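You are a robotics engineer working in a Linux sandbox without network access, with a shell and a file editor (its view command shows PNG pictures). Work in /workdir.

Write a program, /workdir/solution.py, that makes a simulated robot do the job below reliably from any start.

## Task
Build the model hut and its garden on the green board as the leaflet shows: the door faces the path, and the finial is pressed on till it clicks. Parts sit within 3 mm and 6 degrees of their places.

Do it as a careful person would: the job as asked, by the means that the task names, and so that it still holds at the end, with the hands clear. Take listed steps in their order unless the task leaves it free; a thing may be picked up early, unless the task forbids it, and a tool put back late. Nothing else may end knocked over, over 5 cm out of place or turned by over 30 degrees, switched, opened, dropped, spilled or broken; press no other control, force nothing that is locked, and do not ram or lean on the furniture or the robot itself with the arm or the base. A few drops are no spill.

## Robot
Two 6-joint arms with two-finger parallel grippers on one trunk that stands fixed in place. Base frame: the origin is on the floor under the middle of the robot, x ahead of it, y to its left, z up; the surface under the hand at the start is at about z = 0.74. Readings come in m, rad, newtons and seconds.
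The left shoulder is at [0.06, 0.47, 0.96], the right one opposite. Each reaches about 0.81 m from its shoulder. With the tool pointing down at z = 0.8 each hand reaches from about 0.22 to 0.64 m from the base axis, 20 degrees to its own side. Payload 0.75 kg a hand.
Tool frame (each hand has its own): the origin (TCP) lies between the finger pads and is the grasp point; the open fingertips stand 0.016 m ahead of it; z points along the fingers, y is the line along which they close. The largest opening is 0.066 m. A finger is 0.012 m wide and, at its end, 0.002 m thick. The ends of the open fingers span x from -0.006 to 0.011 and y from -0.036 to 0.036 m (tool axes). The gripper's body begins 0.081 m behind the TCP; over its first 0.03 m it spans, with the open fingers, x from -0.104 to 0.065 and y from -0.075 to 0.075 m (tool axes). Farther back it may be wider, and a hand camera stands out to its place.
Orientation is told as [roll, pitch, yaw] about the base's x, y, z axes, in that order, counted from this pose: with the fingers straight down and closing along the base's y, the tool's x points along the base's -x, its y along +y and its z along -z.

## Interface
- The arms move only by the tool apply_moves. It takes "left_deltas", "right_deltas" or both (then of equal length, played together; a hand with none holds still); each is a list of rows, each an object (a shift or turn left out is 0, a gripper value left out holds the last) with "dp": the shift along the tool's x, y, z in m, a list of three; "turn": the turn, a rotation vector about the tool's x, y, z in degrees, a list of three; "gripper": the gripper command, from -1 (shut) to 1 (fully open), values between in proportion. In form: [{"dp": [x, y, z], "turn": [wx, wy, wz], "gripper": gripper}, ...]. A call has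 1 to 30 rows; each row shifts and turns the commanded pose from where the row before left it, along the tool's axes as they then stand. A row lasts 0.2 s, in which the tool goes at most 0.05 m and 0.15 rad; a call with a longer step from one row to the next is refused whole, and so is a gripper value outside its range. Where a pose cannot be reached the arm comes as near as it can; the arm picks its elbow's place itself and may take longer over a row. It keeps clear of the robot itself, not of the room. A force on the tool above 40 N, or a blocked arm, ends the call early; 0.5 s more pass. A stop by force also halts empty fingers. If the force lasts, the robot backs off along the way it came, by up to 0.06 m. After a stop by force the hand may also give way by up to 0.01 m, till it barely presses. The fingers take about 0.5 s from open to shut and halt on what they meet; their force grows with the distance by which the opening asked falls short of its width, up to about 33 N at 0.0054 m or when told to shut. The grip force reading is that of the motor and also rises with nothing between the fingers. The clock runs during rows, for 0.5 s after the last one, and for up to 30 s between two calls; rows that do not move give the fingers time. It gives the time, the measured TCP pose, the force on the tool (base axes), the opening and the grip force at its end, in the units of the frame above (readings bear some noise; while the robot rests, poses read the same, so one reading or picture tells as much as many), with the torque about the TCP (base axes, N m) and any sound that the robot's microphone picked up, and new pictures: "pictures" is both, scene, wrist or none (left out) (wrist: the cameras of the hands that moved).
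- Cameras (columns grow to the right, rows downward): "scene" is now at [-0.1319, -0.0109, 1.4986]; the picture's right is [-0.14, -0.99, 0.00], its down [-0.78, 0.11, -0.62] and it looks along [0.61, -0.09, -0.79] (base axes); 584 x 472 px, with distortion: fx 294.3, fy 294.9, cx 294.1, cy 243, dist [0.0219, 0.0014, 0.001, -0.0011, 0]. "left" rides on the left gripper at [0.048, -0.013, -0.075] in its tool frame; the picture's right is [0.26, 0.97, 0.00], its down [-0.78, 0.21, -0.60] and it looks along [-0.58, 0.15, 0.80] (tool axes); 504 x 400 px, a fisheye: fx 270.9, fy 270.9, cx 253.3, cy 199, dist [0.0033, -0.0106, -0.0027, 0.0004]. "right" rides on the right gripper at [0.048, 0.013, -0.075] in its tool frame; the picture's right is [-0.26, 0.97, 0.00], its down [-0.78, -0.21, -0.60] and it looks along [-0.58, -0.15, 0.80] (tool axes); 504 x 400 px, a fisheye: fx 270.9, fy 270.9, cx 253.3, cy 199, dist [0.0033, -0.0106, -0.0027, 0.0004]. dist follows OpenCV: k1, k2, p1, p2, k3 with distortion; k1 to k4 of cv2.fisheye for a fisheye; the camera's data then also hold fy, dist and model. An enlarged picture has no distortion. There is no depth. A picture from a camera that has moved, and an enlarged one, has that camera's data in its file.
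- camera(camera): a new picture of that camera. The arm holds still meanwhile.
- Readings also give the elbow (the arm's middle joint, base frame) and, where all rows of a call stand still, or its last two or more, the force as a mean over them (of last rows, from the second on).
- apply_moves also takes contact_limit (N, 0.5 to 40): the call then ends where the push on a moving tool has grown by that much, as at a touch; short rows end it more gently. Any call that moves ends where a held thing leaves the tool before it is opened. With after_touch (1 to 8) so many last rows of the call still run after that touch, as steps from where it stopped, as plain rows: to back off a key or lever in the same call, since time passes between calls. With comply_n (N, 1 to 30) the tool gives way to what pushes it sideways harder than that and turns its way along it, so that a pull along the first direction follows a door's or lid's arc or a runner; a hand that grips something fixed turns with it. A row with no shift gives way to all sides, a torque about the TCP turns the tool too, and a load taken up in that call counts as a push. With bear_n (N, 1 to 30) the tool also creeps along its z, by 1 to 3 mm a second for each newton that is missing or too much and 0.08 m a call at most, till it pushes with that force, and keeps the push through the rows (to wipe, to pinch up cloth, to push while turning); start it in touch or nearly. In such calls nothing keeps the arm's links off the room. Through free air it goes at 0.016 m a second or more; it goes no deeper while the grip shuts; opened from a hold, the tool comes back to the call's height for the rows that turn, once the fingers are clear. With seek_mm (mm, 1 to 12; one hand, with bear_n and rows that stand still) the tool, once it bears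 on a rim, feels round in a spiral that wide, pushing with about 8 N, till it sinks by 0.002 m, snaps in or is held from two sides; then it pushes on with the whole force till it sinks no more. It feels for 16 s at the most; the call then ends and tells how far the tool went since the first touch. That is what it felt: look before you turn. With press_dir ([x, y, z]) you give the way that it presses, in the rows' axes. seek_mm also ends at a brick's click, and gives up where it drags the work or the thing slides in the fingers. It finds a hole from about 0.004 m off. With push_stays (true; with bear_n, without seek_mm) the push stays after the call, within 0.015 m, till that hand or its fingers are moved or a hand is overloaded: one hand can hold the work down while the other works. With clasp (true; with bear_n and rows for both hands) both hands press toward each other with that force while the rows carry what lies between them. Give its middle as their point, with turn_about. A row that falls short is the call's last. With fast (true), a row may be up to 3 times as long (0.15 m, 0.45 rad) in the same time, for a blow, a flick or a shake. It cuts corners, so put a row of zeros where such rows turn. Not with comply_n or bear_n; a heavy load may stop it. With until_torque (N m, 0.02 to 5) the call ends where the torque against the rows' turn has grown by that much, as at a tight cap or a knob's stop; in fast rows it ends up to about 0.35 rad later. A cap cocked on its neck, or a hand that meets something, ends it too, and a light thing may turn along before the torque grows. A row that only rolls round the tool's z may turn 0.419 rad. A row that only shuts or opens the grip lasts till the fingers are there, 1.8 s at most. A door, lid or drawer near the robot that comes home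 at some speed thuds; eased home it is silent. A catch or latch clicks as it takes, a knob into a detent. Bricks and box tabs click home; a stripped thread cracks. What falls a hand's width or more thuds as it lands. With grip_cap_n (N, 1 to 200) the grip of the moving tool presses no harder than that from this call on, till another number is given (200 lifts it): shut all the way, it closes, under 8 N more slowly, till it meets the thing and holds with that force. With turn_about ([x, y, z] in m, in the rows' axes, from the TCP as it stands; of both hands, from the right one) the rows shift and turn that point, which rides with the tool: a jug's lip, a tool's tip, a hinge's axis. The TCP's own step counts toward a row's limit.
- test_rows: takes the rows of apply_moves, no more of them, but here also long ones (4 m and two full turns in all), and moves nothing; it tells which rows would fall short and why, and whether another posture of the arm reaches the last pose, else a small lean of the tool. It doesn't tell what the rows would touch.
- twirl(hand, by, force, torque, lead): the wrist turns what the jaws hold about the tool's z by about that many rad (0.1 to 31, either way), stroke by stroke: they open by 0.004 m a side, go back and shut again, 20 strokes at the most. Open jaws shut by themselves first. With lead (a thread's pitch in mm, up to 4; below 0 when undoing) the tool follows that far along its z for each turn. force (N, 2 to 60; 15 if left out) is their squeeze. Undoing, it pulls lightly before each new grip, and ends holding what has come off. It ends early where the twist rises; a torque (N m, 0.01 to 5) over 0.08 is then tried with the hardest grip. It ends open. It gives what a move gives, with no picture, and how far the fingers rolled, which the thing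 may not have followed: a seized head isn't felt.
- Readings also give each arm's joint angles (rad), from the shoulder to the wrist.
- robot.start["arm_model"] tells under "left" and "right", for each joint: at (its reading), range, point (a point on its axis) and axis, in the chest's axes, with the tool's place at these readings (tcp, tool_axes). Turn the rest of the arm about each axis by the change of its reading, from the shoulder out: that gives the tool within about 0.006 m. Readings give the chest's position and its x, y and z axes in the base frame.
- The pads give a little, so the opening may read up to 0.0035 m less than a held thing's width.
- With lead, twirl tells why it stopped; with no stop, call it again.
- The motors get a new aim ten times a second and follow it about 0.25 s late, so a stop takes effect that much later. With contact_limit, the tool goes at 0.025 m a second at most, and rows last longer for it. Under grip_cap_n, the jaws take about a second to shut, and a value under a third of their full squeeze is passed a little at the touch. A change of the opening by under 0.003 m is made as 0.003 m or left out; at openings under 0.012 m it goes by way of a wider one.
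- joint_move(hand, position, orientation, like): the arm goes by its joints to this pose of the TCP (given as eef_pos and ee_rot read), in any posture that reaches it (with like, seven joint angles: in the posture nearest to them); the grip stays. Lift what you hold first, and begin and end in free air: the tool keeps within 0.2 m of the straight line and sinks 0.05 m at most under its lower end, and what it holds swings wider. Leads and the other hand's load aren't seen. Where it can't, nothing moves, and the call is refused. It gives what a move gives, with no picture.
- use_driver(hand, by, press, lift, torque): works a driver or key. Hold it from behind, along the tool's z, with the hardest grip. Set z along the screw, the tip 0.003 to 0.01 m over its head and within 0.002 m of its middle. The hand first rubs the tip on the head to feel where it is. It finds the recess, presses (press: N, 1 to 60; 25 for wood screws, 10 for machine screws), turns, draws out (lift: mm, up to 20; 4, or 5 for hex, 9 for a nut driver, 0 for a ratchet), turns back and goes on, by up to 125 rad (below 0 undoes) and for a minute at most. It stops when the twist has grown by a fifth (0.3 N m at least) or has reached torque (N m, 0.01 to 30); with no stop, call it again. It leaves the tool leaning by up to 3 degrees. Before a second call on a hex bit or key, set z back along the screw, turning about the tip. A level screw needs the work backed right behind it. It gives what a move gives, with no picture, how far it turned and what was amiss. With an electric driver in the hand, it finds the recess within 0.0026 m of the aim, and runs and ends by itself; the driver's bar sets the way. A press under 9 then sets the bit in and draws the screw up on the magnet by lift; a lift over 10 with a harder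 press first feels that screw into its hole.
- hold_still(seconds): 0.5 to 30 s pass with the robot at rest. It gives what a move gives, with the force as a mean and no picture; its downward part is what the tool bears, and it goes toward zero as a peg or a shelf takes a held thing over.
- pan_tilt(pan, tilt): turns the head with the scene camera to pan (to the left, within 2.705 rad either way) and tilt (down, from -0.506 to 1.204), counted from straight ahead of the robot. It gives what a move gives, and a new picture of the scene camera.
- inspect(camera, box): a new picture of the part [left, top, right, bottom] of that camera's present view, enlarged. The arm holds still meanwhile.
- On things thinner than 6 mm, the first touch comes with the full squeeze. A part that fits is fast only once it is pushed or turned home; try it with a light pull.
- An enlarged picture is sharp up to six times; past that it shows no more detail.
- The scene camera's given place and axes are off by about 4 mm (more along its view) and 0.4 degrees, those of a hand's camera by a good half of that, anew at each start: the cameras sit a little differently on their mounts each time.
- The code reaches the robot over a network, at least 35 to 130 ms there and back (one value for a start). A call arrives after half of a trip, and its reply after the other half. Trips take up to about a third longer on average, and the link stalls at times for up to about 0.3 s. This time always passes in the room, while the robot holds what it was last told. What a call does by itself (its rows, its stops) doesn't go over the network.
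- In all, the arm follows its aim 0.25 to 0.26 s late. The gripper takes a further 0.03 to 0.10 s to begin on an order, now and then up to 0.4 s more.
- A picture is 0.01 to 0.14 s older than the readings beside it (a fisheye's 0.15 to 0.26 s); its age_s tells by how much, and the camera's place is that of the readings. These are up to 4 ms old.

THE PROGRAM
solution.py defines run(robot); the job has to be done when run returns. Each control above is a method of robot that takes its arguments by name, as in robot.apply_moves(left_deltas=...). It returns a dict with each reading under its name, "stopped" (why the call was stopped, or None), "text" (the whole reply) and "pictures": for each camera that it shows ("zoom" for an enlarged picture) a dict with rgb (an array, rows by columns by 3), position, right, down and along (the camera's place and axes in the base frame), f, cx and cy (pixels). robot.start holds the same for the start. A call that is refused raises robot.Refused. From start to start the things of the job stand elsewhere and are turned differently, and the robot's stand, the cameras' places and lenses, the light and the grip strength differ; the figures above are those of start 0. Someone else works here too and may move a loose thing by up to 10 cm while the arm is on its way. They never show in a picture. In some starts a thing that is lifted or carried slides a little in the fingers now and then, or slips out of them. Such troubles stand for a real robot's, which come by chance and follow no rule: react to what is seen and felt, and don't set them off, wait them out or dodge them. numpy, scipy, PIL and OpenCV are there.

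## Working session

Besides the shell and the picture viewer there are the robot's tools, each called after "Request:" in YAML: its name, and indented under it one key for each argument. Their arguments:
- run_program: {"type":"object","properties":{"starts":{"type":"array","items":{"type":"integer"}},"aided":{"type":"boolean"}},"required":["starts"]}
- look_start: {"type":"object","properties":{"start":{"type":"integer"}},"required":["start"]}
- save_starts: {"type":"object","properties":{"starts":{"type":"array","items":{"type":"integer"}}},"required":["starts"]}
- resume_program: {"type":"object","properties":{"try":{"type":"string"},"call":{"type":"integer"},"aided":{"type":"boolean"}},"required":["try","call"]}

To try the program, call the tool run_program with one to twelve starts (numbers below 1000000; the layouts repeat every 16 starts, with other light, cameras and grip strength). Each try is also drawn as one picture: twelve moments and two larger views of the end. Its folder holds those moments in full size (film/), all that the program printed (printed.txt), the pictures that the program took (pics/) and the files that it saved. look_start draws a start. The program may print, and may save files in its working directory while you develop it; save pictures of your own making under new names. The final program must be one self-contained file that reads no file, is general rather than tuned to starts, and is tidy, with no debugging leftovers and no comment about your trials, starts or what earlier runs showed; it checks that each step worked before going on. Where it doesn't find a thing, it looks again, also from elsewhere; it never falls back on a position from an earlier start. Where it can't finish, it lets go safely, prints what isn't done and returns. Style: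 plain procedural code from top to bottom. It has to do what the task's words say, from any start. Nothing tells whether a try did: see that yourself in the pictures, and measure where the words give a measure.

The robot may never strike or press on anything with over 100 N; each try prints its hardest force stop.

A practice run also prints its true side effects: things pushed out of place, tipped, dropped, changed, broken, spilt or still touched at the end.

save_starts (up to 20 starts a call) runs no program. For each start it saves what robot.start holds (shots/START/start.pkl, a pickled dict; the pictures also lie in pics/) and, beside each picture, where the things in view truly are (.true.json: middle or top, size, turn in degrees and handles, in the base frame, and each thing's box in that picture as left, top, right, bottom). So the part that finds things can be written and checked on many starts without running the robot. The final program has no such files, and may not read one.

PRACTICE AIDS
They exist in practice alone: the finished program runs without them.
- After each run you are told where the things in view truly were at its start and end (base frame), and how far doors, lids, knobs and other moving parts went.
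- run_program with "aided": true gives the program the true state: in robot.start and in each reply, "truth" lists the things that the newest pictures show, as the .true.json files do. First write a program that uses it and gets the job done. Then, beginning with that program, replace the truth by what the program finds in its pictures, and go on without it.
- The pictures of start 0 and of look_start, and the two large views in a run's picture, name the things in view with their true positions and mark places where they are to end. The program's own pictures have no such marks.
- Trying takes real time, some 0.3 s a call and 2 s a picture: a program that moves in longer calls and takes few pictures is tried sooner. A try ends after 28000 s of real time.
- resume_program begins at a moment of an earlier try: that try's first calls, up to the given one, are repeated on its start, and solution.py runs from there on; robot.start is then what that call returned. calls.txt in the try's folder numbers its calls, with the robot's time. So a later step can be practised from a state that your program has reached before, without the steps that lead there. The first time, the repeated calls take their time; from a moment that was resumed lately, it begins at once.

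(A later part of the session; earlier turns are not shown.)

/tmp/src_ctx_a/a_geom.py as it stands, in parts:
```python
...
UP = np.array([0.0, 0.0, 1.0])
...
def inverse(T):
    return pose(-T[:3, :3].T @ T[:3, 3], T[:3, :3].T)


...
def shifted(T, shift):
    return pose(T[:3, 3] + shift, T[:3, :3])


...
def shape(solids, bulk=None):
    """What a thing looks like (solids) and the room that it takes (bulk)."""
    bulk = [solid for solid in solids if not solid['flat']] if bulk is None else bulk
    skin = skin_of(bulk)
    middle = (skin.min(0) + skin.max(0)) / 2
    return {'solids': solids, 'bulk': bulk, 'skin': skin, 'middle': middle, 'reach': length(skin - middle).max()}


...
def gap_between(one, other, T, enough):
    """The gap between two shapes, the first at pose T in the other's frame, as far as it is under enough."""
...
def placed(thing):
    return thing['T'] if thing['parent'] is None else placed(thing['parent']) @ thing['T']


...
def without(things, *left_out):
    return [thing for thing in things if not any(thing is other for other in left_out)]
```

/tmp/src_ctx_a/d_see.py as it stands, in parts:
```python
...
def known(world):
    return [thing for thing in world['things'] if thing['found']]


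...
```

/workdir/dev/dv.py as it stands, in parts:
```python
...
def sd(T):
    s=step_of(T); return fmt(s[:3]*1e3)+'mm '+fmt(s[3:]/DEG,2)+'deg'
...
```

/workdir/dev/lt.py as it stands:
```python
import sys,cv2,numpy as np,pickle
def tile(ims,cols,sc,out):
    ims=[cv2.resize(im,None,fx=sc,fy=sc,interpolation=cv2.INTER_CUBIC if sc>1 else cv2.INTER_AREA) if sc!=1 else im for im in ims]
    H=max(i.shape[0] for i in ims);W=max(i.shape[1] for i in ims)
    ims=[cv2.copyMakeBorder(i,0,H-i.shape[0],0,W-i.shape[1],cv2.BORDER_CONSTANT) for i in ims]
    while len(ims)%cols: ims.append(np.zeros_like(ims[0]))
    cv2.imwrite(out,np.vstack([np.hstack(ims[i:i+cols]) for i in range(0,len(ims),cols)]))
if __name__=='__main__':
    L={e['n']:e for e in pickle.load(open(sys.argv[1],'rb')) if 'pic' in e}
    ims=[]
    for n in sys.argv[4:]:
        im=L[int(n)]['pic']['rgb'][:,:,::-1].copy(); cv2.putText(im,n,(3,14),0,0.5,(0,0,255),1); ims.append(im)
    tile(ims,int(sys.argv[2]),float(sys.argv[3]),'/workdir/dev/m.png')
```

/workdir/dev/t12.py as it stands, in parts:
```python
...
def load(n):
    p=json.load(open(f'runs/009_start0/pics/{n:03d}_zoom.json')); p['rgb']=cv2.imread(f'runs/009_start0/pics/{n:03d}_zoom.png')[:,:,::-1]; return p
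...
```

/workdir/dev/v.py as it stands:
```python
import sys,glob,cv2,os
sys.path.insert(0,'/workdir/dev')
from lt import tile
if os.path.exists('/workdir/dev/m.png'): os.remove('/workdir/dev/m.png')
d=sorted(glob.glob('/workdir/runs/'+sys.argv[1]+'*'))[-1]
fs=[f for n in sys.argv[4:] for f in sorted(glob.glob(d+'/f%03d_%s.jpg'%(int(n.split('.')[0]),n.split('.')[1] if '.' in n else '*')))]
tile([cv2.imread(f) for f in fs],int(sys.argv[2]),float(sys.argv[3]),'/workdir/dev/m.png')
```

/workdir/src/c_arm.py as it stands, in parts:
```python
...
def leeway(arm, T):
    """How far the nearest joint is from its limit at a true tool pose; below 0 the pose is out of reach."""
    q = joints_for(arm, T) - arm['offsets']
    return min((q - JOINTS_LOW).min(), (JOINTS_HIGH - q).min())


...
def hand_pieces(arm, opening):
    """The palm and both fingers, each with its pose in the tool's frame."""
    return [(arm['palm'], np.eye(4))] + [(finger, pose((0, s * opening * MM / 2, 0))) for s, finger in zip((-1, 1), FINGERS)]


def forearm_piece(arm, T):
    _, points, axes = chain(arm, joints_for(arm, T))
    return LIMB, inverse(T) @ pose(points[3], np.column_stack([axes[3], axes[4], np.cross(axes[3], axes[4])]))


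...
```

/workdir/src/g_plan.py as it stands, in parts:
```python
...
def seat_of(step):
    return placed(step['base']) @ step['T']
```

View /workdir/dev/m.png

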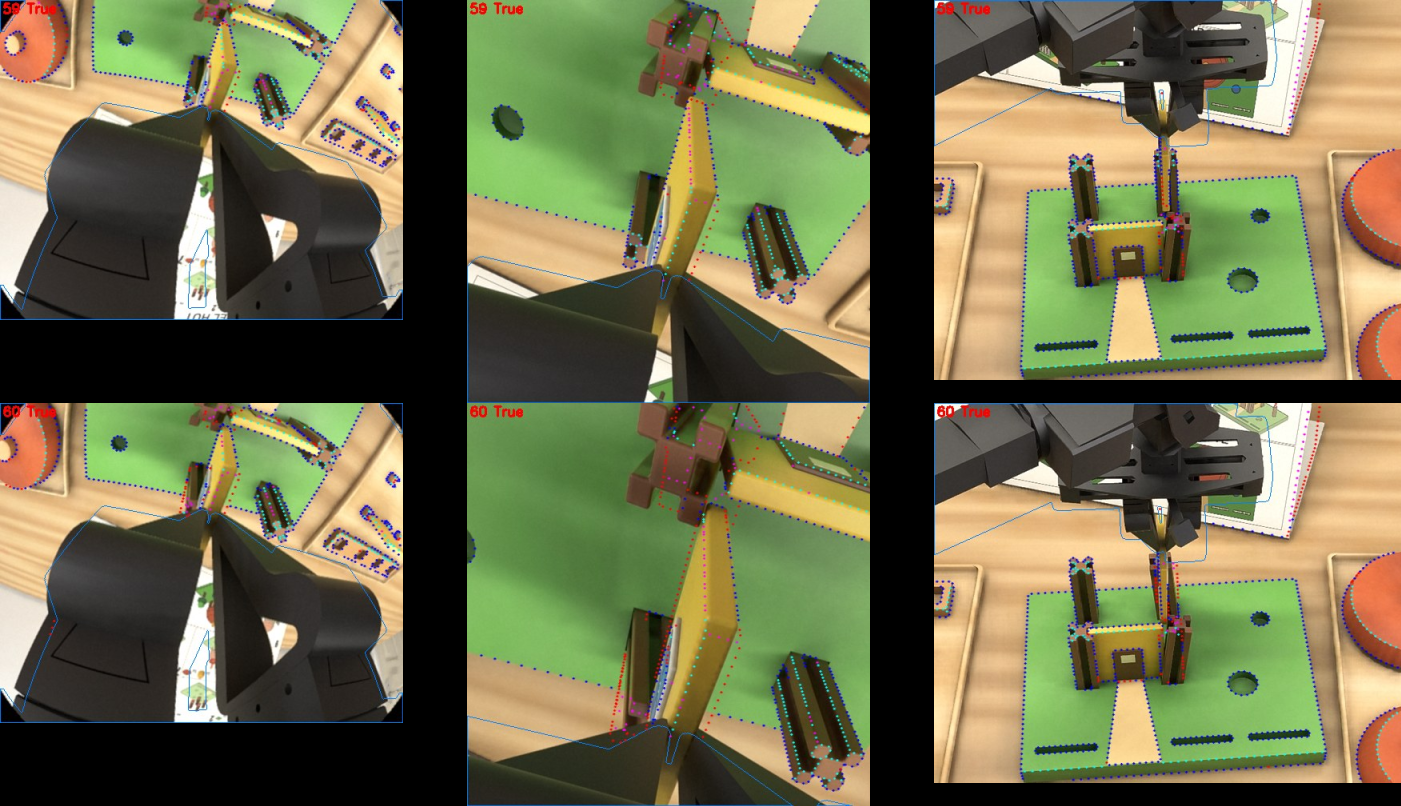

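```bash
cd /workdir && awk '$1>=52 && $1<=53' runs/021_start36/log.txt | cut -c1-140 | head -30; python3 dev/v.py 021_start36 3 0.8 53.1 53.2 54.2 55.1 55.2
```

```text
52 c276 t452 fit ['l', 'l', 's'] True 0.9s door wall 0.87/146 [-0.2 0.1 -0.4][0.1 -0.0 -0.1] board 0.94/906 [0.0 0.0 0.0][-0.0 0.0 0.0] |
52 c276 t452 > line_up [1.1 0.3 21.6][0.6 -0.4 -0.1]
52 c277 t456 < line_up True [-0.6 0.9 4.8][0.2 0.0 0.1]
53 c280 t456 fit ['l', 'l', 's'] True 0.6s door wall 0.87/149 [0.1 -0.0 -0.2][0.0 -0.1 -0.0] board 0.95/880 [-0.0 -0.1 0.0][-0.0 0.0 -0.0] |
53 c280 t456 > sink [-0.4 1.1 4.8][0.1 -0.0 0.2]
53 c281 t459   cr [0.4 -1.1 -1.0] ()  left [0.3 -1.1 2.4] sl [-0.4 0.9 0.6 -1.4 -1.1 -0.8] F [-1 1 4] w4.8
53 c282 t461   cr [0.3 -1.1 -3.0] (0.0,)  left [0.0 0.8 -0.4] sl [-0.7 0.9 1.0 -1.1 -1.0 -0.6] F [2 -1 4] w4.8
53 c283 t462   cr [0.0 0.8 -3.0] (0.0,)  left [0.3 0.9 -0.0] sl [0.0 0.9 1.2 -0.8 -1.1 -0.2] F [2 -2 5] w4.8
53 c284 t464   cr [0.0 0.0 -6.0] (0.0,)  left [-0.1 0.0 1.8] sl [0.7 0.9 1.2 -1.0 -1.1 -0.6] F [2 -2 5] w4.8
53 c285 t466   cr [-0.0 0.0 -6.0] (0.0,)  left [0.0 -0.6 1.2] sl [0.6 1.0 1.1 -1.1 -1.0 -0.6] F [1 -1 5] w4.8
53 c286 t467   cr [0.0 -0.3 -6.0] (0.0,)  left [-0.1 -0.2 -0.3] sl [0.8 0.9 1.1 -1.1 -1.0 -0.2] F [1 -2 5] w4.8
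53 c287 t469   cr [-0.1 -0.2 -6.0] (0.0,)  left [-0.2 -0.0 0.6] sl [0.2 0.9 0.5 -1.0 -0.9 -0.6] F [-2 2 4] w4.8
53 c288 t470   cr [-0.1 -0.1 -6.0] (0.0,)  left [-0.2 -0.4 1.1] sl [0.9 0.9 -0.6 -1.4 -1.1 -0.6] F [-8 7 2] w4.8
53 c289 t472   cr [-0.1 -0.3 -6.0] (0.0,)  left [-0.3 -0.3 -0.2] sl [0.6 0.9 -1.2 -0.8 -1.1 -0.2] F [-11 10 1] w4.8
53 c290 t474   cr [-0.2 -0.3 -6.0] (0.0,)  left [0.6 -1.3 1.0] sl [-0.0 0.3 1.3 -0.9 -1.1 -0.4] F [7 -6 2] w4.8
53 c291 t475   cr [0.2 -0.8 -6.0] (0.0,)  left [0.2 -0.5 1.1] sl [-0.4 1.0 -0.8 -1.0 -1.1 -0.7] F [-8 8 2] w4.8
53 c292 t477   cr [0.2 -0.6 -6.0] (0.0,)  left [-0.1 0.2 0.1] sl [-0.2 0.9 -1.3 -1.0 -1.1 -0.1] F [-10 10 2] w4.8
53 c293 t479   cr [0.1 -0.2 -6.0] (0.0,)  left [0.2 -0.1 -0.5] sl [-0.8 0.7 1.8 -1.6 -1.2 -0.4] F [7 -6 5] w4.8
53 c294 t480   cr [0.2 -0.2 -3.0] (0.0,)  left [-0.6 0.6 -3.0] sl [-0.7 1.5 0.9 -1.8 -1.6 0.3] F [-2 3 7] w4.8
53 c295 t482   cr [-0.2 0.2 -1.5] (1.0,)  left [-1.0 0.5 -1.3] sl [-0.9 1.8 2.1 -2.1 -1.9 -0.3] F [2 -1 10] w4.8
53 c295 t482 < sink -0.0003 [0.9 -1.6 -70.3][-0.1 0.0 0.0]
53 c296 t484   cr [0.0 0.0 0.0] ()  left [-0.7 0.2 -3.1] sl [0.2 0.9 -1.6 0.9 0.8 0.7] F [-13 12 -0] w4.8
```

View /workdir/dev/m.png

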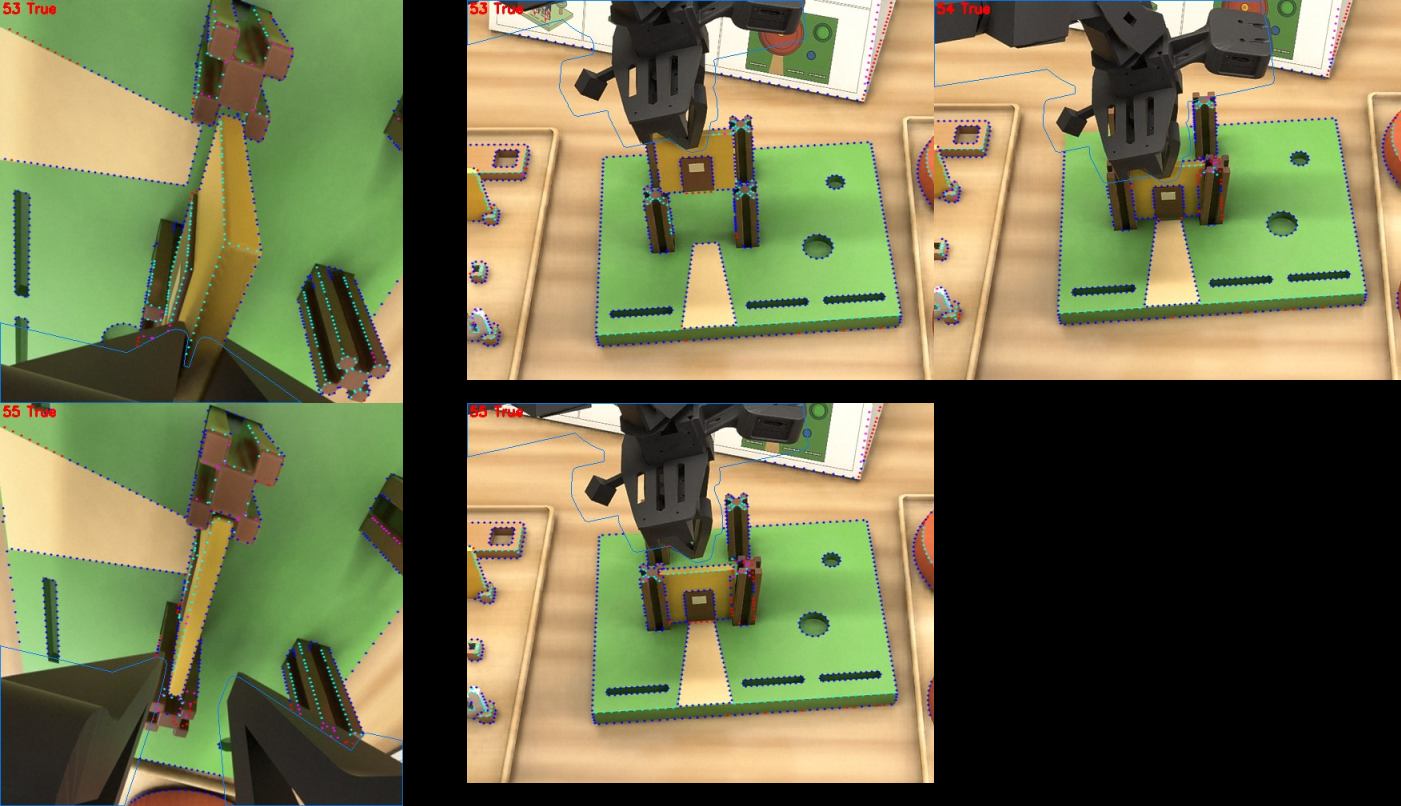

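```bash
cd /workdir && grep -E "^(7[4-9]|8[0-4]) " runs/021_start38/log.txt | grep -E "fit|sink" | cut -c1-170; grep -E "^(17[3-9]) " runs/021_start32/log.txt | grep -E "fit|sink" | cut -c1-170 | head -12;  cp runs/021_start32/f177_2.jpg runs/021_start38/f900_0.jpg;  cp runs/021_start32/f177_1.jpg runs/021_start38/f900_1.jpg; python3 dev/v.py 021_start38 3 0.8 82 900
```

```text
74 c486 t708 fit ['l', 'l', 's'] True 0.5s plain wall 0.77/131 [-0.2 -0.1 -0.2][-0.0 0.1 0.0] board 0.86/599 [-0.1 -0.2 -0.0][-0.0 -0.0 0.1] |
74 c486 t708 > sink [-0.6 0.9 1.7][0.2 0.4 -0.1]
74 c507 t741 < sink 0.0044 [1.0 -1.4 -65.6][-0.0 -0.5 -0.5]
75 c524 t765 fit ['l', 'l', 's'] True 0.6s plain wall 0.77/135 [-0.6 -0.0 -0.5][0.0 0.5 0.0] board 0.83/586 [0.0 0.1 -0.0][0.0 -0.0 -0.0] |
75 c524 t765 > sink [-0.3 -0.9 10.1][-0.4 0.5 0.2]
75 c546 t800 < sink 0.0040 [1.0 -0.5 -66.0][-1.5 -0.6 -0.5]
76 c563 t824 fit ['l', 'l', 's'] True 0.6s plain wall 0.67/130 [-0.2 -0.2 -0.3][0.0 0.2 -0.0] board 0.85/585 [0.0 -0.0 -0.0][0.0 -0.0 0.0] |
76 c563 t824 > sink [1.1 -1.9 15.3][-0.3 -0.1 -0.1]
76 c590 t867 < sink 0.0038 [0.2 0.7 -66.2][-0.6 -0.8 -0.4]
77 c607 t890 fit ['l', 'l', 's'] True 0.6s plain wall 0.76/132 [-0.4 -0.1 -0.5][0.0 0.4 -0.0] board 0.85/578 [0.1 0.0 -0.0][0.0 -0.0 -0.0] |
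77 c607 t890 > sink [-0.4 1.5 7.2][0.0 0.6 -0.1]
77 c628 t923 < sink 0.0034 [0.3 0.6 -66.6][-1.3 -0.7 -0.6]
78 c639 t937 fit ['l', 'l', 's'] True 0.6s plain wall 0.70/128 [-0.2 -0.1 -0.2][0.0 0.2 -0.0] board 0.87/571 [-0.0 -0.0 -0.0][0.0 -0.0 -0.0] |
78 c639 t937 > sink [1.3 0.4 9.5][-0.1 0.2 -0.2]
78 c661 t972 < sink 0.0033 [-1.2 2.3 -66.7][-1.7 -1.0 -1.0]
79 c678 t996 fit ['l', 'l', 's'] True 0.6s plain wall 0.78/127 [-0.4 -0.1 -0.2][0.0 0.3 -0.0] board 0.86/562 [0.0 -0.0 -0.0][0.0 -0.0 0.0] |
79 c678 t996 > sink [1.6 1.2 9.7][0.2 0.2 -0.1]
79 c697 t1027 < sink 0.0031 [0.1 -1.7 -66.9][0.4 -0.3 -0.9]
80 c711 t1046 fit ['l', 'l', 's'] False 0.6s plain wall 0.48/127 [0.0 0.0 0.0][0.0 0.0 0.0] board 0.86/552 [0.0 0.0 0.0][0.0 0.0 0.0] |
81 c711 t1046 fit ['l', 'l', 's'] True 0.9s plain wall 0.75/126 [-1.0 -0.5 -1.6][-0.3 0.9 -0.0] board 0.86/551 [-0.1 -0.0 -0.0][-0.0 -0.0 0.0] |
81 c711 t1046 > sink [-0.4 -1.4 9.8][-0.4 0.5 -0.1]
81 c727 t1073 < sink 0.0018 [0.6 -1.4 -68.2][-1.3 -0.1 -0.6]
82 c731 t1074 fit ['l', 'l', 's'] False 0.8s plain wall 0.00/0 [0.0 0.0 0.0][0.0 0.0 0.0] board 0.61/609 [0.0 0.0 0.0][0.0 0.0 0.0] | post=0.33/41 door wal=0.05/18
83 c731 t1074 fit ['l', 'l', 's'] False 0.9s plain wall 0.00/0 [0.0 0.0 0.0][0.0 0.0 0.0] board 0.62/608 [0.0 0.0 0.0][0.0 0.0 0.0] | door wal=0.08/18
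84 c731 t1074 fit ['l', 'l', 's'] False 1.0s plain wall 0.73/6 [0.0 0.0 0.0][0.0 0.0 0.0] board 0.72/634 [0.0 0.0 0.0][0.0 0.0 0.0] |
173 c1199 t1672 fit ['r', 'r', 's'] True 1.0s fence 0.98/97 [0.6 -0.1 0.0][0.1 0.0 0.0] board 0.76/683 [0.0 -0.1 -0.0][-0.0 0.0 0.0] | post=0.03/19 trunk=0.33/87 large ro
174 c1203 t1676 fit ['r', 'r', 's'] True 0.6s fence 0.97/100 [0.0 0.1 0.0][0.0 0.1 0.0] board 0.78/572 [-0.0 -0.0 -0.0][-0.0 -0.0 -0.0] | large ro=0.20/42 wide cro=0.24/2
174 c1203 t1676 > sink [-1.2 0.5 6.6][0.2 0.1 0.2]
174 c1214 t1694 < sink 0.0093 [0.4 0.7 -0.7][0.7 0.1 0.3]
175 c1220 t1699 fit ['r', 'r', 's'] True 0.7s fence 0.97/128 [-0.1 -0.1 -0.1][-0.0 0.2 -0.0] board 0.81/627 [0.0 0.1 -0.0][-0.0 -0.0 0.0] | large ro=0.27/42 wide cro=0.19
175 c1220 t1699 > sink [0.3 3.4 8.6][0.5 -0.4 -0.1]
175 c1232 t1719 < sink 0.0085 [0.2 0.6 -1.5][0.8 -0.1 0.3]
176 c1238 t1725 fit ['r', 'r', 's'] True 0.7s fence 0.96/116 [-0.2 -0.1 -0.0][-0.0 0.3 -0.0] board 0.79/628 [0.0 -0.0 0.0][-0.0 -0.0 0.0] | large ro=0.27/42 wide cro=0.16
176 c1238 t1725 > sink [0.9 3.5 9.2][0.4 -0.1 -0.2]
176 c1256 t1754 < sink 0.0078 [-0.2 1.0 -2.2][1.0 0.4 0.4]
177 c1263 t1761 fit ['r', 'r', 's'] True 0.7s fence 0.91/133 [-0.1 0.0 -0.0][-0.0 0.4 -0.0] board 0.81/598 [-0.0 0.0 -0.0][-0.0 -0.0 0.0] | large ro=0.22/42 wide cro=0.15
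177 c1263 t1761 > sink [-0.3 2.0 6.9][0.6 -0.0 0.2]
```

View /workdir/dev/m.png

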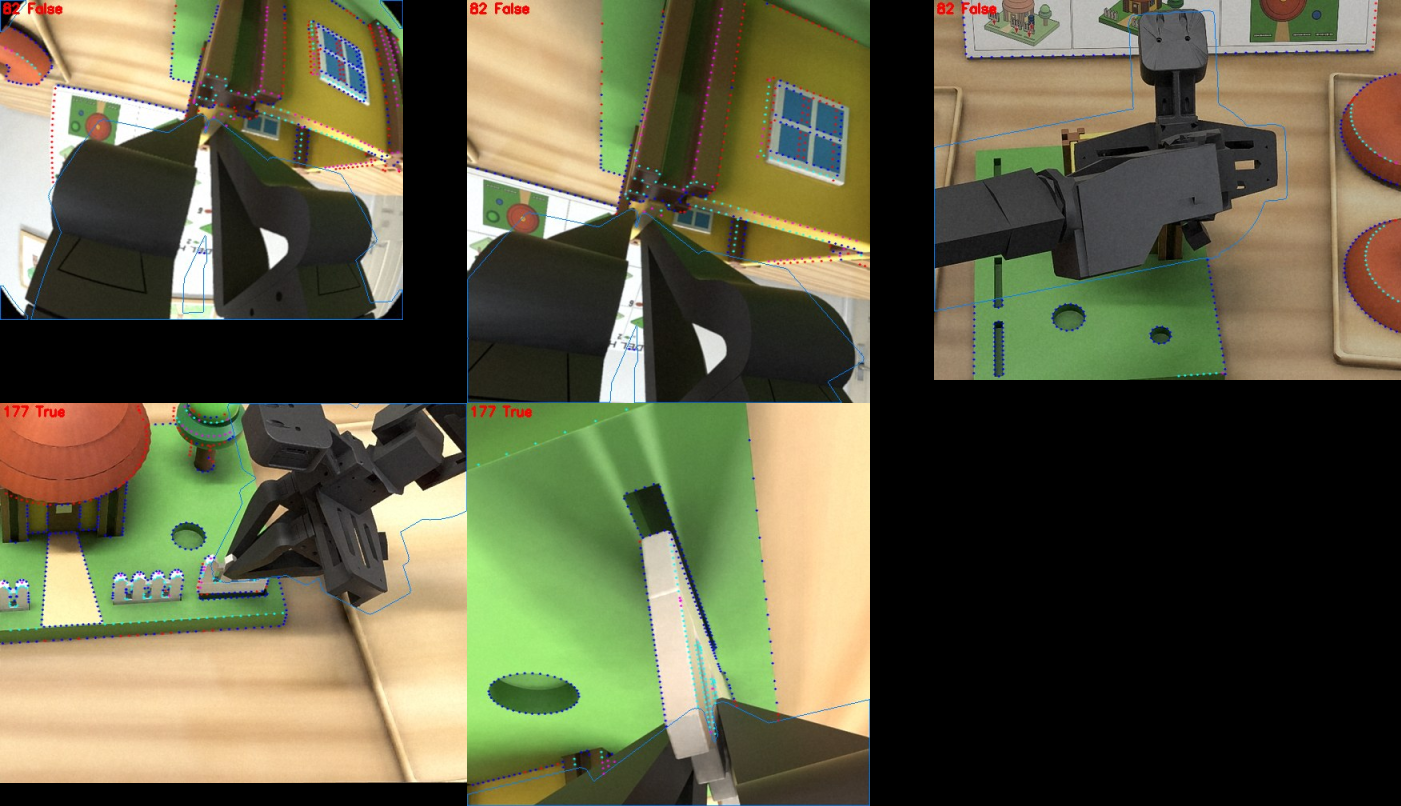

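```bash
cd /workdir && cat > dev/c1.py <<'EOF'
exec(open('/workdir/dev/dv.py').read())
w=pickle.load(open(glob.glob('/workdir/runs/021_start32/fail*.pkl')[0],'rb'))
arm=w['arms'][1]; part=arm['holds']; st=[s for s in w['steps'] if s['part'] is None][0]
T=placed(arm['hand']); T=shifted(T,-UP*(placed(part)[2,3]-seat_of(st)[2,3]))
print('tool axes',T[:3,:3].T.round(2),'q',arm['q'].round(2),leeway(arm,T))
for nm,(piece,at) in zip(['palm','f1','f2','limb'],hand_pieces(arm,6)+[forearm_piece(arm,T)]):
    for so in piece['solids']:
        sh=shape([so]); g=[(round(gap_between(sh,t,inverse(placed(t))@T@at,0.05)*1e3),t['name']) for t in without(known(w),part)]
        print(nm,(so['middle']*1e3).round(),sorted(g)[:2])
for s in w['steps'][8:16]: print(s['name'],sd(inverse(seat_of(s))@placed(s['part'])))
EOF
python3 dev/c1.py;  awk '$1==176' runs/021_start32/log.txt | cut -c1-140 | sed -n 3,22p; python3 dev/v.py 021_start32 3 0.8 174.2 176.0 184.2
```

```text
tool axes [[ 0.06 -0.78 -0.62]
 [-1.   -0.08  0.  ]
 [-0.05  0.62 -0.78]] q [ 0.54  0.49  0.41  1.18  0.69 -2.05] 0.42523933849411033
palm [ -0.   0. -95.] [(27, 'small crown'), (41, 'wide crown')]
palm [   0.    0. -104.] [(50, 'barrel'), (50, 'board')]
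palm [  -1.    0. -170.] [(50, 'barrel'), (50, 'board')]
palm [ -68.    0. -119.] [(50, 'barrel'), (50, 'board')]
palm [ 45.  15. -83.] [(37, 'tray'), (48, 'board')]
f1 [ -2.  -7. -11.] [(10, 'board'), (23, 'fence')]
f1 [ -1. -16. -48.] [(34, 'board'), (48, 'tray')]
f1 [ -1. -16. -70.] [(50, 'barrel'), (50, 'board')]
f2 [ -2.   7. -11.] [(10, 'board'), (23, 'fence')]
f2 [ -1.  16. -48.] [(34, 'board'), (48, 'tray')]
f2 [ -1.  16. -70.] [(50, 'barrel'), (50, 'board')]
limb [-88.   0.   0.] [(50, 'barrel'), (50, 'board')]
large roof [-1.9 1.3 0.5]mm [-0.45 -0.17 -0.07]deg
medium roof [-0.1 0.6 0.2]mm [0.37 0.11 -0.14]deg
small roof [-0.1 0.7 0.2]mm [0.16 0.05 0.83]deg
finial [5.2 4.5 -1.0]mm [0.05 -0.00 -0.06]deg
trunk [-3.3 5.9 0.3]mm [-0.20 0.04 -0.80]deg
wide crown [1.7 -0.9 0.2]mm [0.08 0.15 -0.03]deg
small crown [1.0 -1.4 0.7]mm [0.14 0.10 -0.24]deg
fence [0.1 -0.3 0.5]mm [0.02 -0.41 -0.41]deg
176 c1239 t1727   cr [-0.9 -3.5 -2.0] ()  left [-0.3 0.9 0.4] sl [-0.8 0.9 1.4 1.2 0.3 1.3] F [2 2 3] w5.1
176 c1240 t1729   cr [-0.3 0.9 -2.0] ()  left [0.1 0.6 -1.1] sl [-0.3 1.0 1.3 1.3 -0.3 1.3] F [1 0 4] w5.1
176 c1241 t1730   cr [0.1 0.6 -2.0] ()  left [0.4 0.7 0.2] sl [0.5 1.1 1.0 1.0 -0.9 1.2] F [1 -1 5] w5.1
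176 c1242 t1732   cr [0.4 0.7 -1.0] ()  left [-0.8 -0.7 -2.4] sl [1.0 0.3 -1.4 -1.4 0.7 -1.1] F [-5 -3 -0] w5.1
176 c1243 t1733   cr [-0.8 -0.7 -2.0] ()  left [-0.3 -0.4 -1.9] sl [0.5 -0.3 -1.1 -1.0 0.5 -0.7] F [-2 -1 -4] w5.1
176 c1244 t1735   cr [-0.3 -0.4 -2.0] ()  left [0.4 -0.3 -1.8] sl [1.0 -0.7 -0.7 -1.4 0.8 -1.1] F [1 0 -7] w5.1
176 c1245 t1736   cr [0.4 -0.3 -2.0] ()  left [1.4 -0.5 -2.5] sl [-0.1 -0.4 -0.4 -1.6 0.8 -1.0] F [0 1 -5] w5.1
176 c1246 t1738   cr [1.4 -0.5 -2.0] ()  left [-1.0 0.4 -2.7] sl [-0.2 0.6 -1.2 0.3 0.8 0.4] F [-6 -3 1] w5.1
176 c1247 t1740   cr [-1.0 0.4 -3.0] (0.0,)  left [-1.1 -0.2 0.8] sl [-0.8 1.0 -1.1 1.3 -0.5 0.8] F [-7 -4 5] w5.1
176 c1248 t1741   cr [-1.1 -0.2 -3.0] (0.0,)  left [-1.0 0.0 -2.9] sl [0.0 0.1 -1.0 -0.8 -0.4 -0.5] F [-3 -2 -1] w5.1
176 c1249 t1743   cr [-1.0 0.0 -1.5] (1.0,)  left [1.2 1.4 0.8] sl [-0.0 0.4 1.6 1.2 -0.8 1.5] F [5 2 1] w5.1
176 c1250 t1744   cr [1.2 1.4 -3.0] (0.0,)  left [0.2 -0.6 -1.5] sl [3.3 1.8 -1.9 -1.0 0.6 -1.7] F [-11 -9 9] w5.1
176 c1251 t1746   cr [0.2 -0.6 -3.0] (0.0,)  left [0.2 -1.0 -3.0] sl [1.4 1.8 0.7 0.5 0.4 -0.4] F [-3 -3 9] w5.1
176 c1252 t1747   cr [0.2 -1.0 -1.5] (1.0,)  left [0.2 -1.1 -1.6] sl [-0.4 1.4 -1.8 -2.1 0.7 -2.4] F [-11 -5 7] w5.1
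176 c1253 t1749   cr [0.2 -1.1 -1.5] (2.5,)  left [0.5 -0.9 -1.4] sl [-2.3 0.4 2.0 -0.5 0.4 0.1] F [4 5 0] w5.1
176 c1254 t1751   cr [1.2 -0.9 -1.5] (2.5,)  left [0.9 -1.1 -1.4] sl [-0.4 2.0 0.4 -0.7 0.4 -1.1] F [-6 -2 10] w5.1
176 c1255 t1752   cr [-0.1 -0.5 -1.5] (2.5,)  left [-0.2 -0.5 -1.4] sl [-1.1 1.7 1.2 -0.8 0.5 -1.4] F [-2 0 9] w5.1
176 c1256 t1754   cr [-0.2 -1.7 -1.5] (4.0,)  left [-0.1 -1.6 -1.3] sl [-2.3 2.1 2.0 -1.1 0.4 -0.6] F [-2 2 10] w5.1
176 c1256 t1754 < sink 0.0078 [-0.2 1.0 -2.2][1.0 0.4 0.4]
176 c1257 t1756   cr [0.2 -1.0 8.0] ()  left [0.2 1.6 7.0] sl [-1.7 -0.9 -2.4 -2.6 0.7 -3.0] F [-5 -0 -7] w5.1
```

View /workdir/dev/m.png

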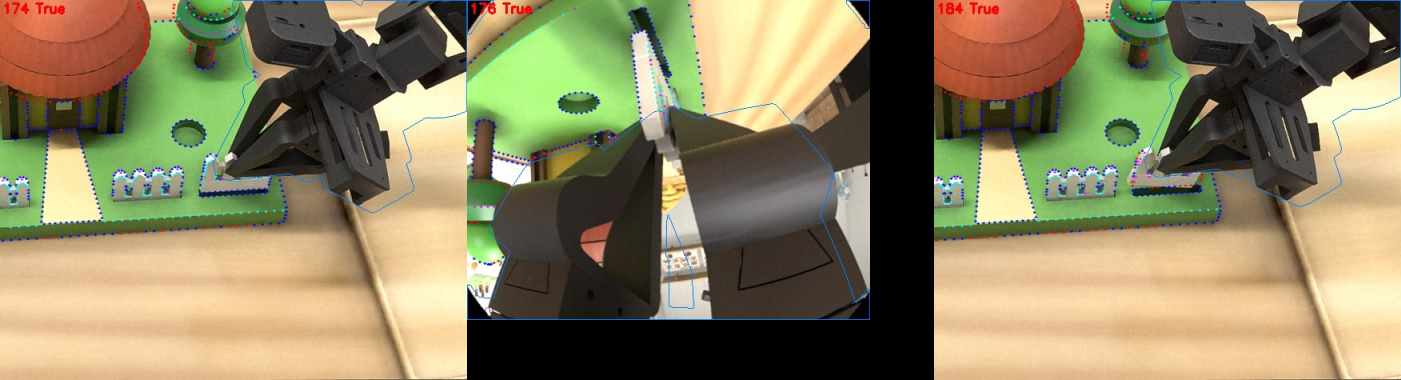

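```bash
cd /workdir && python3 - <<'EOF'
import cv2,numpy as np
d='runs/021_start32/'
r=lambda n:cv2.imread(d+n)
a=[cv2.resize(r('f%d_2.jpg'%n)[150:290,210:390],None,fx=3.2,fy=3.2,interpolation=cv2.INTER_CUBIC) for n in (174,184)]
b=[r('f%d_1.jpg'%n)[0:448,0:500] for n in (174,184)]
b=[cv2.copyMakeBorder(x,0,0,0,a[0].shape[1]-x.shape[1],0) for x in b]
cv2.imwrite('dev/m.png',np.vstack([np.hstack(a),np.hstack(b)]))
EOF
grep -E "^(169|17[0-9]|18[0-9]) " runs/021_start32/log.txt | grep -E "fit|< pick" | cut -c1-110 | sed 's/fit \[.*\] True/fit/' 
```

```text
169 c1174 t1638 fit 1.1s fence 0.93/170 [-0.5 0.3 0.2][-0.1 -0.1 0.1] board 0.81/1038 [0.
170 c1179 t1646 fit 0.7s fence 0.92/144 [0.1 0.1 0.0][-0.0 0.0 0.0] |
171 c1183 t1650 fit 0.4s fence 0.94/149 [-0.0 -0.0 0.0][-0.0 0.0 0.0] |
172 c1195 t1665 fit 0.7s fence 0.97/118 [1.5 -0.9 -0.4][-0.3 -0.3 0.0] |
172 c1195 t1665 < pick True w5.1 [3.1 0.2 -1.4][-0.2 -0.2 0.2]
173 c1199 t1672 fit 1.0s fence 0.98/97 [0.6 -0.1 0.0][0.1 0.0 0.0] board 0.76/683 [0.0 -0
174 c1203 t1676 fit 0.6s fence 0.97/100 [0.0 0.1 0.0][0.0 0.1 0.0] board 0.78/572 [-0.0 -
175 c1220 t1699 fit 0.7s fence 0.97/128 [-0.1 -0.1 -0.1][-0.0 0.2 -0.0] board 0.81/627 [0
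176 c1238 t1725 fit 0.7s fence 0.96/116 [-0.2 -0.1 -0.0][-0.0 0.3 -0.0] board 0.79/628 [0
177 c1263 t1761 fit 0.7s fence 0.91/133 [-0.1 0.0 -0.0][-0.0 0.4 -0.0] board 0.81/598 [-0
178 c1280 t1785 fit 0.6s fence 0.87/134 [-0.3 -0.1 0.2][-0.0 0.5 -0.0] board 0.81/605 [-0
179 c1301 t1815 fit 0.7s fence 0.76/132 [-0.1 0.1 -0.1][-0.0 0.2 -0.0] board 0.79/619 [-0
180 c1320 t1842 fit 0.7s fence 0.70/132 [-0.1 -0.0 -0.0][-0.0 0.3 -0.0] board 0.81/612 [-
181 c1343 t1875 fit 0.7s fence 0.69/119 [0.0 0.1 0.0][-0.0 0.2 -0.0] board 0.80/616 [-0.0
182 c1370 t1914 fit 0.7s fence 0.61/129 [0.0 -0.2 -0.1][-0.0 0.3 -0.0] board 0.81/610 [-0
183 c1397 t1954 fit 0.6s fence 0.61/133 [-0.0 0.0 0.1][-0.0 0.3 -0.0] board 0.80/604 [-0.
184 c1421 t1989 fit 0.7s fence 0.63/132 [0.2 0.0 0.0][-0.0 0.3 -0.0] board 0.80/606 [-0.1
185 c1442 t2018 fit 0.7s fence 0.64/133 [0.0 -0.0 -0.1][-0.0 0.1 -0.0] board 0.81/617 [-0
```

View /workdir/dev/m.png

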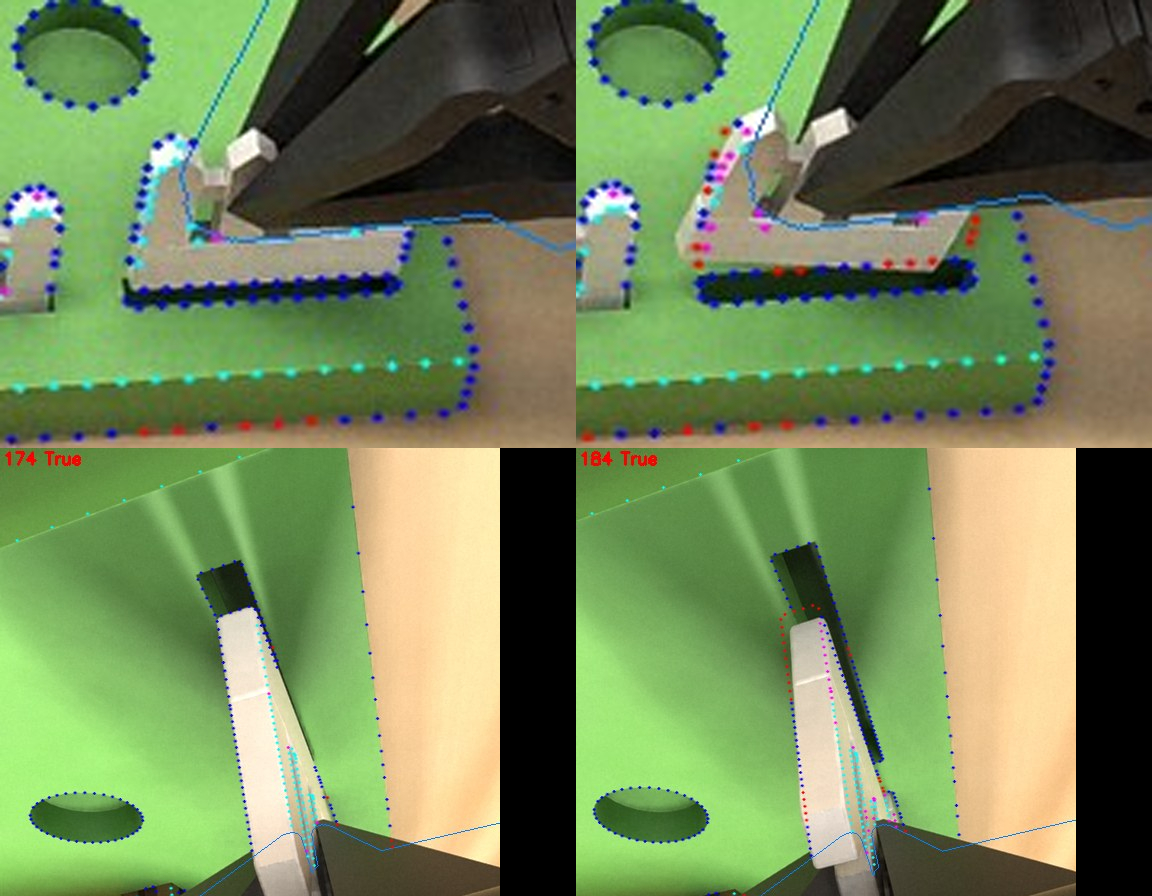

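```bash
cd /workdir && for d in runs/021_start*; do grep -A1 -E "fit .* False" $d/log.txt | grep fit | sed "s/^/${d:14} /; s/ c[0-9]* t[0-9]* fit \[[^]]*\]//; s/ [0-9.]*s / /; s/\[0.0 0.0 0.0\]//g; s/\]\[[^]]*\]/]/g; s/|.*//"; done | cut -c1-120
```

```text
32 119 False finial 0.42/62  small roof 0.78/74  
32 120 False finial 0.46/64  small roof 0.82/74  
32 121 True finial 0.67/64 [-0.6 -1.8 0.1] small roof 0.82/73 [0.4 0.4 0.0] 
32 124 False finial 0.22/143  
32 125 True finial 0.71/106 [5.0 4.1 0.0] 
32 138 False wide crown 0.73/169  trunk 0.24/63  
32 139 True wide crown 0.76/153 [0.0 0.2 -0.0] trunk 0.92/59 [-1.9 2.4 0.0] 
32 146 False small crown 0.73/122  trunk 0.12/128  
32 147 True small crown 0.71/119 [-0.2 -0.3 -0.4] trunk 0.74/122 [-1.6 5.0 -0.0] 
33 77 False large roof 0.08/313  
33 78 False large roof 0.07/313  
33 79 True large roof 0.81/297 [27.5 -13.8 -0.0] 
34 90 False medium roof 0.74/143  large roof 0.49/81  
34 91 True medium roof 0.75/147 [0.3 0.1 0.0] large roof 0.81/82 [-1.3 0.4 0.0] 
34 104 False finial 0.65/120  small roof 0.37/55  
34 105 True finial 0.69/112 [0.1 0.6 1.1] small roof 0.56/55 [0.4 -1.1 0.0] 
34 128 False small crown 0.73/114  trunk 0.26/122  
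34 129 True small crown 0.77/112 [0.3 0.5 0.5] trunk 0.71/116 [-1.3 2.6 0.0] 
35 61 False window wall 0.80/5  board 0.84/731  
35 62 False window wall 0.99/5  board 0.83/731  
35 63 False window wall 0.86/5  board 0.84/730  
35 64 True window wall 0.91/79 [0.2 -0.2 0.4] board 0.93/899 [-0.0 0.0 0.0] 
37 75 False plain wall 0.52/5  board 0.74/772  
37 76 False plain wall 0.53/5  board 0.74/772  
37 77 False plain wall 0.56/6  board 0.74/772  
37 78 True plain wall 0.76/106 [0.3 -0.5 0.4] board 0.83/1104 [-0.2 0.1 0.0] 
37 120 False wide crown 0.70/163  trunk 0.20/58  
37 121 True wide crown 0.75/154 [0.2 0.5 -0.4] trunk 0.91/56 [-1.4 -1.5 0.0] 
37 131 False small crown 0.70/119  trunk 0.17/118  
37 132 True small crown 0.72/117 [0.3 0.2 0.5] trunk 0.62/114 [-2.1 -1.6 0.0] 
37 133 False small crown 0.51/153  trunk 0.34/295  
37 134 True small crown 0.78/161 [3.9 2.7 0.6] trunk 0.71/303 [2.5 1.7 0.1] 
38 80 False plain wall 0.48/127  board 0.86/552  
38 81 True plain wall 0.75/126 [-1.0 -0.5 -1.6] board 0.86/551 [-0.1 -0.0 -0.0] 
38 82 False plain wall 0.00/0  board 0.61/609  
38 83 False plain wall 0.00/0  board 0.62/608  
38 84 False plain wall 0.73/6  board 0.72/634  
38 85 True plain wall 0.79/58 [-0.1 -0.2 -0.0] board 0.79/677 [-0.1 0.1 -0.0] 
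38 98 False medium roof 0.77/152  large roof 0.28/112  
38 99 True medium roof 0.74/170 [-0.2 0.3 -0.0] large roof 0.82/92 [-2.8 -2.7 0.1] 
38 113 False finial 0.86/58  small roof 0.75/4  
38 114 False finial 0.85/59  small roof 0.50/4  
38 115 True finial 0.90/58 [0.2 -0.2 0.5] small roof 0.67/33 [3.6 3.4 0.0] 
38 130 False wide crown 0.57/170  trunk 0.18/48  
38 131 True wide crown 0.68/155 [0.1 0.2 -0.4] trunk 0.92/46 [-3.4 -3.2 0.1] 
41 69 False window wall 0.12/158  board 0.63/459  
41 70 False window wall 0.12/156  board 0.65/456  
41 71 False window wall 0.17/124  board 0.69/428  
44 84 False large roof 0.45/263  board 0.86/333  
44 85 True large roof 0.78/257 [3.0 -0.4 -0.1] board 0.86/333 [-0.1 0.1 0.0] 
44 115 False small roof 0.68/55  medium roof 0.20/83  
44 116 True small roof 0.71/57 [-0.1 0.4 0.2] medium roof 0.90/55 [2.0 1.5 0.0] 
45 105 False medium roof 0.82/181  large roof 0.49/147  
45 106 True medium roof 0.81/184 [-0.6 -0.0 0.1] large roof 0.96/109 [-1.4 1.0 0.0] 
45 172 False barrel 0.01/135  
45 173 False barrel 0.01/135  
45 174 False barrel 0.01/135  
46 89 False medium roof 0.75/159  large roof 0.39/100  
46 90 True medium roof 0.76/167 [0.6 0.7 -0.0] large roof 0.76/86 [-1.9 1.2 0.0] 
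46 119 False wide crown 0.75/150  trunk 0.25/43  
46 120 True wide crown 0.76/140 [0.1 0.1 -0.1] trunk 0.90/41 [-1.1 1.4 -0.0] 
46 127 False small crown 0.76/122  trunk 0.30/129  
46 128 True small crown 0.70/120 [-0.2 -0.2 0.6] trunk 0.68/121 [-0.1 2.8 0.0] 
```

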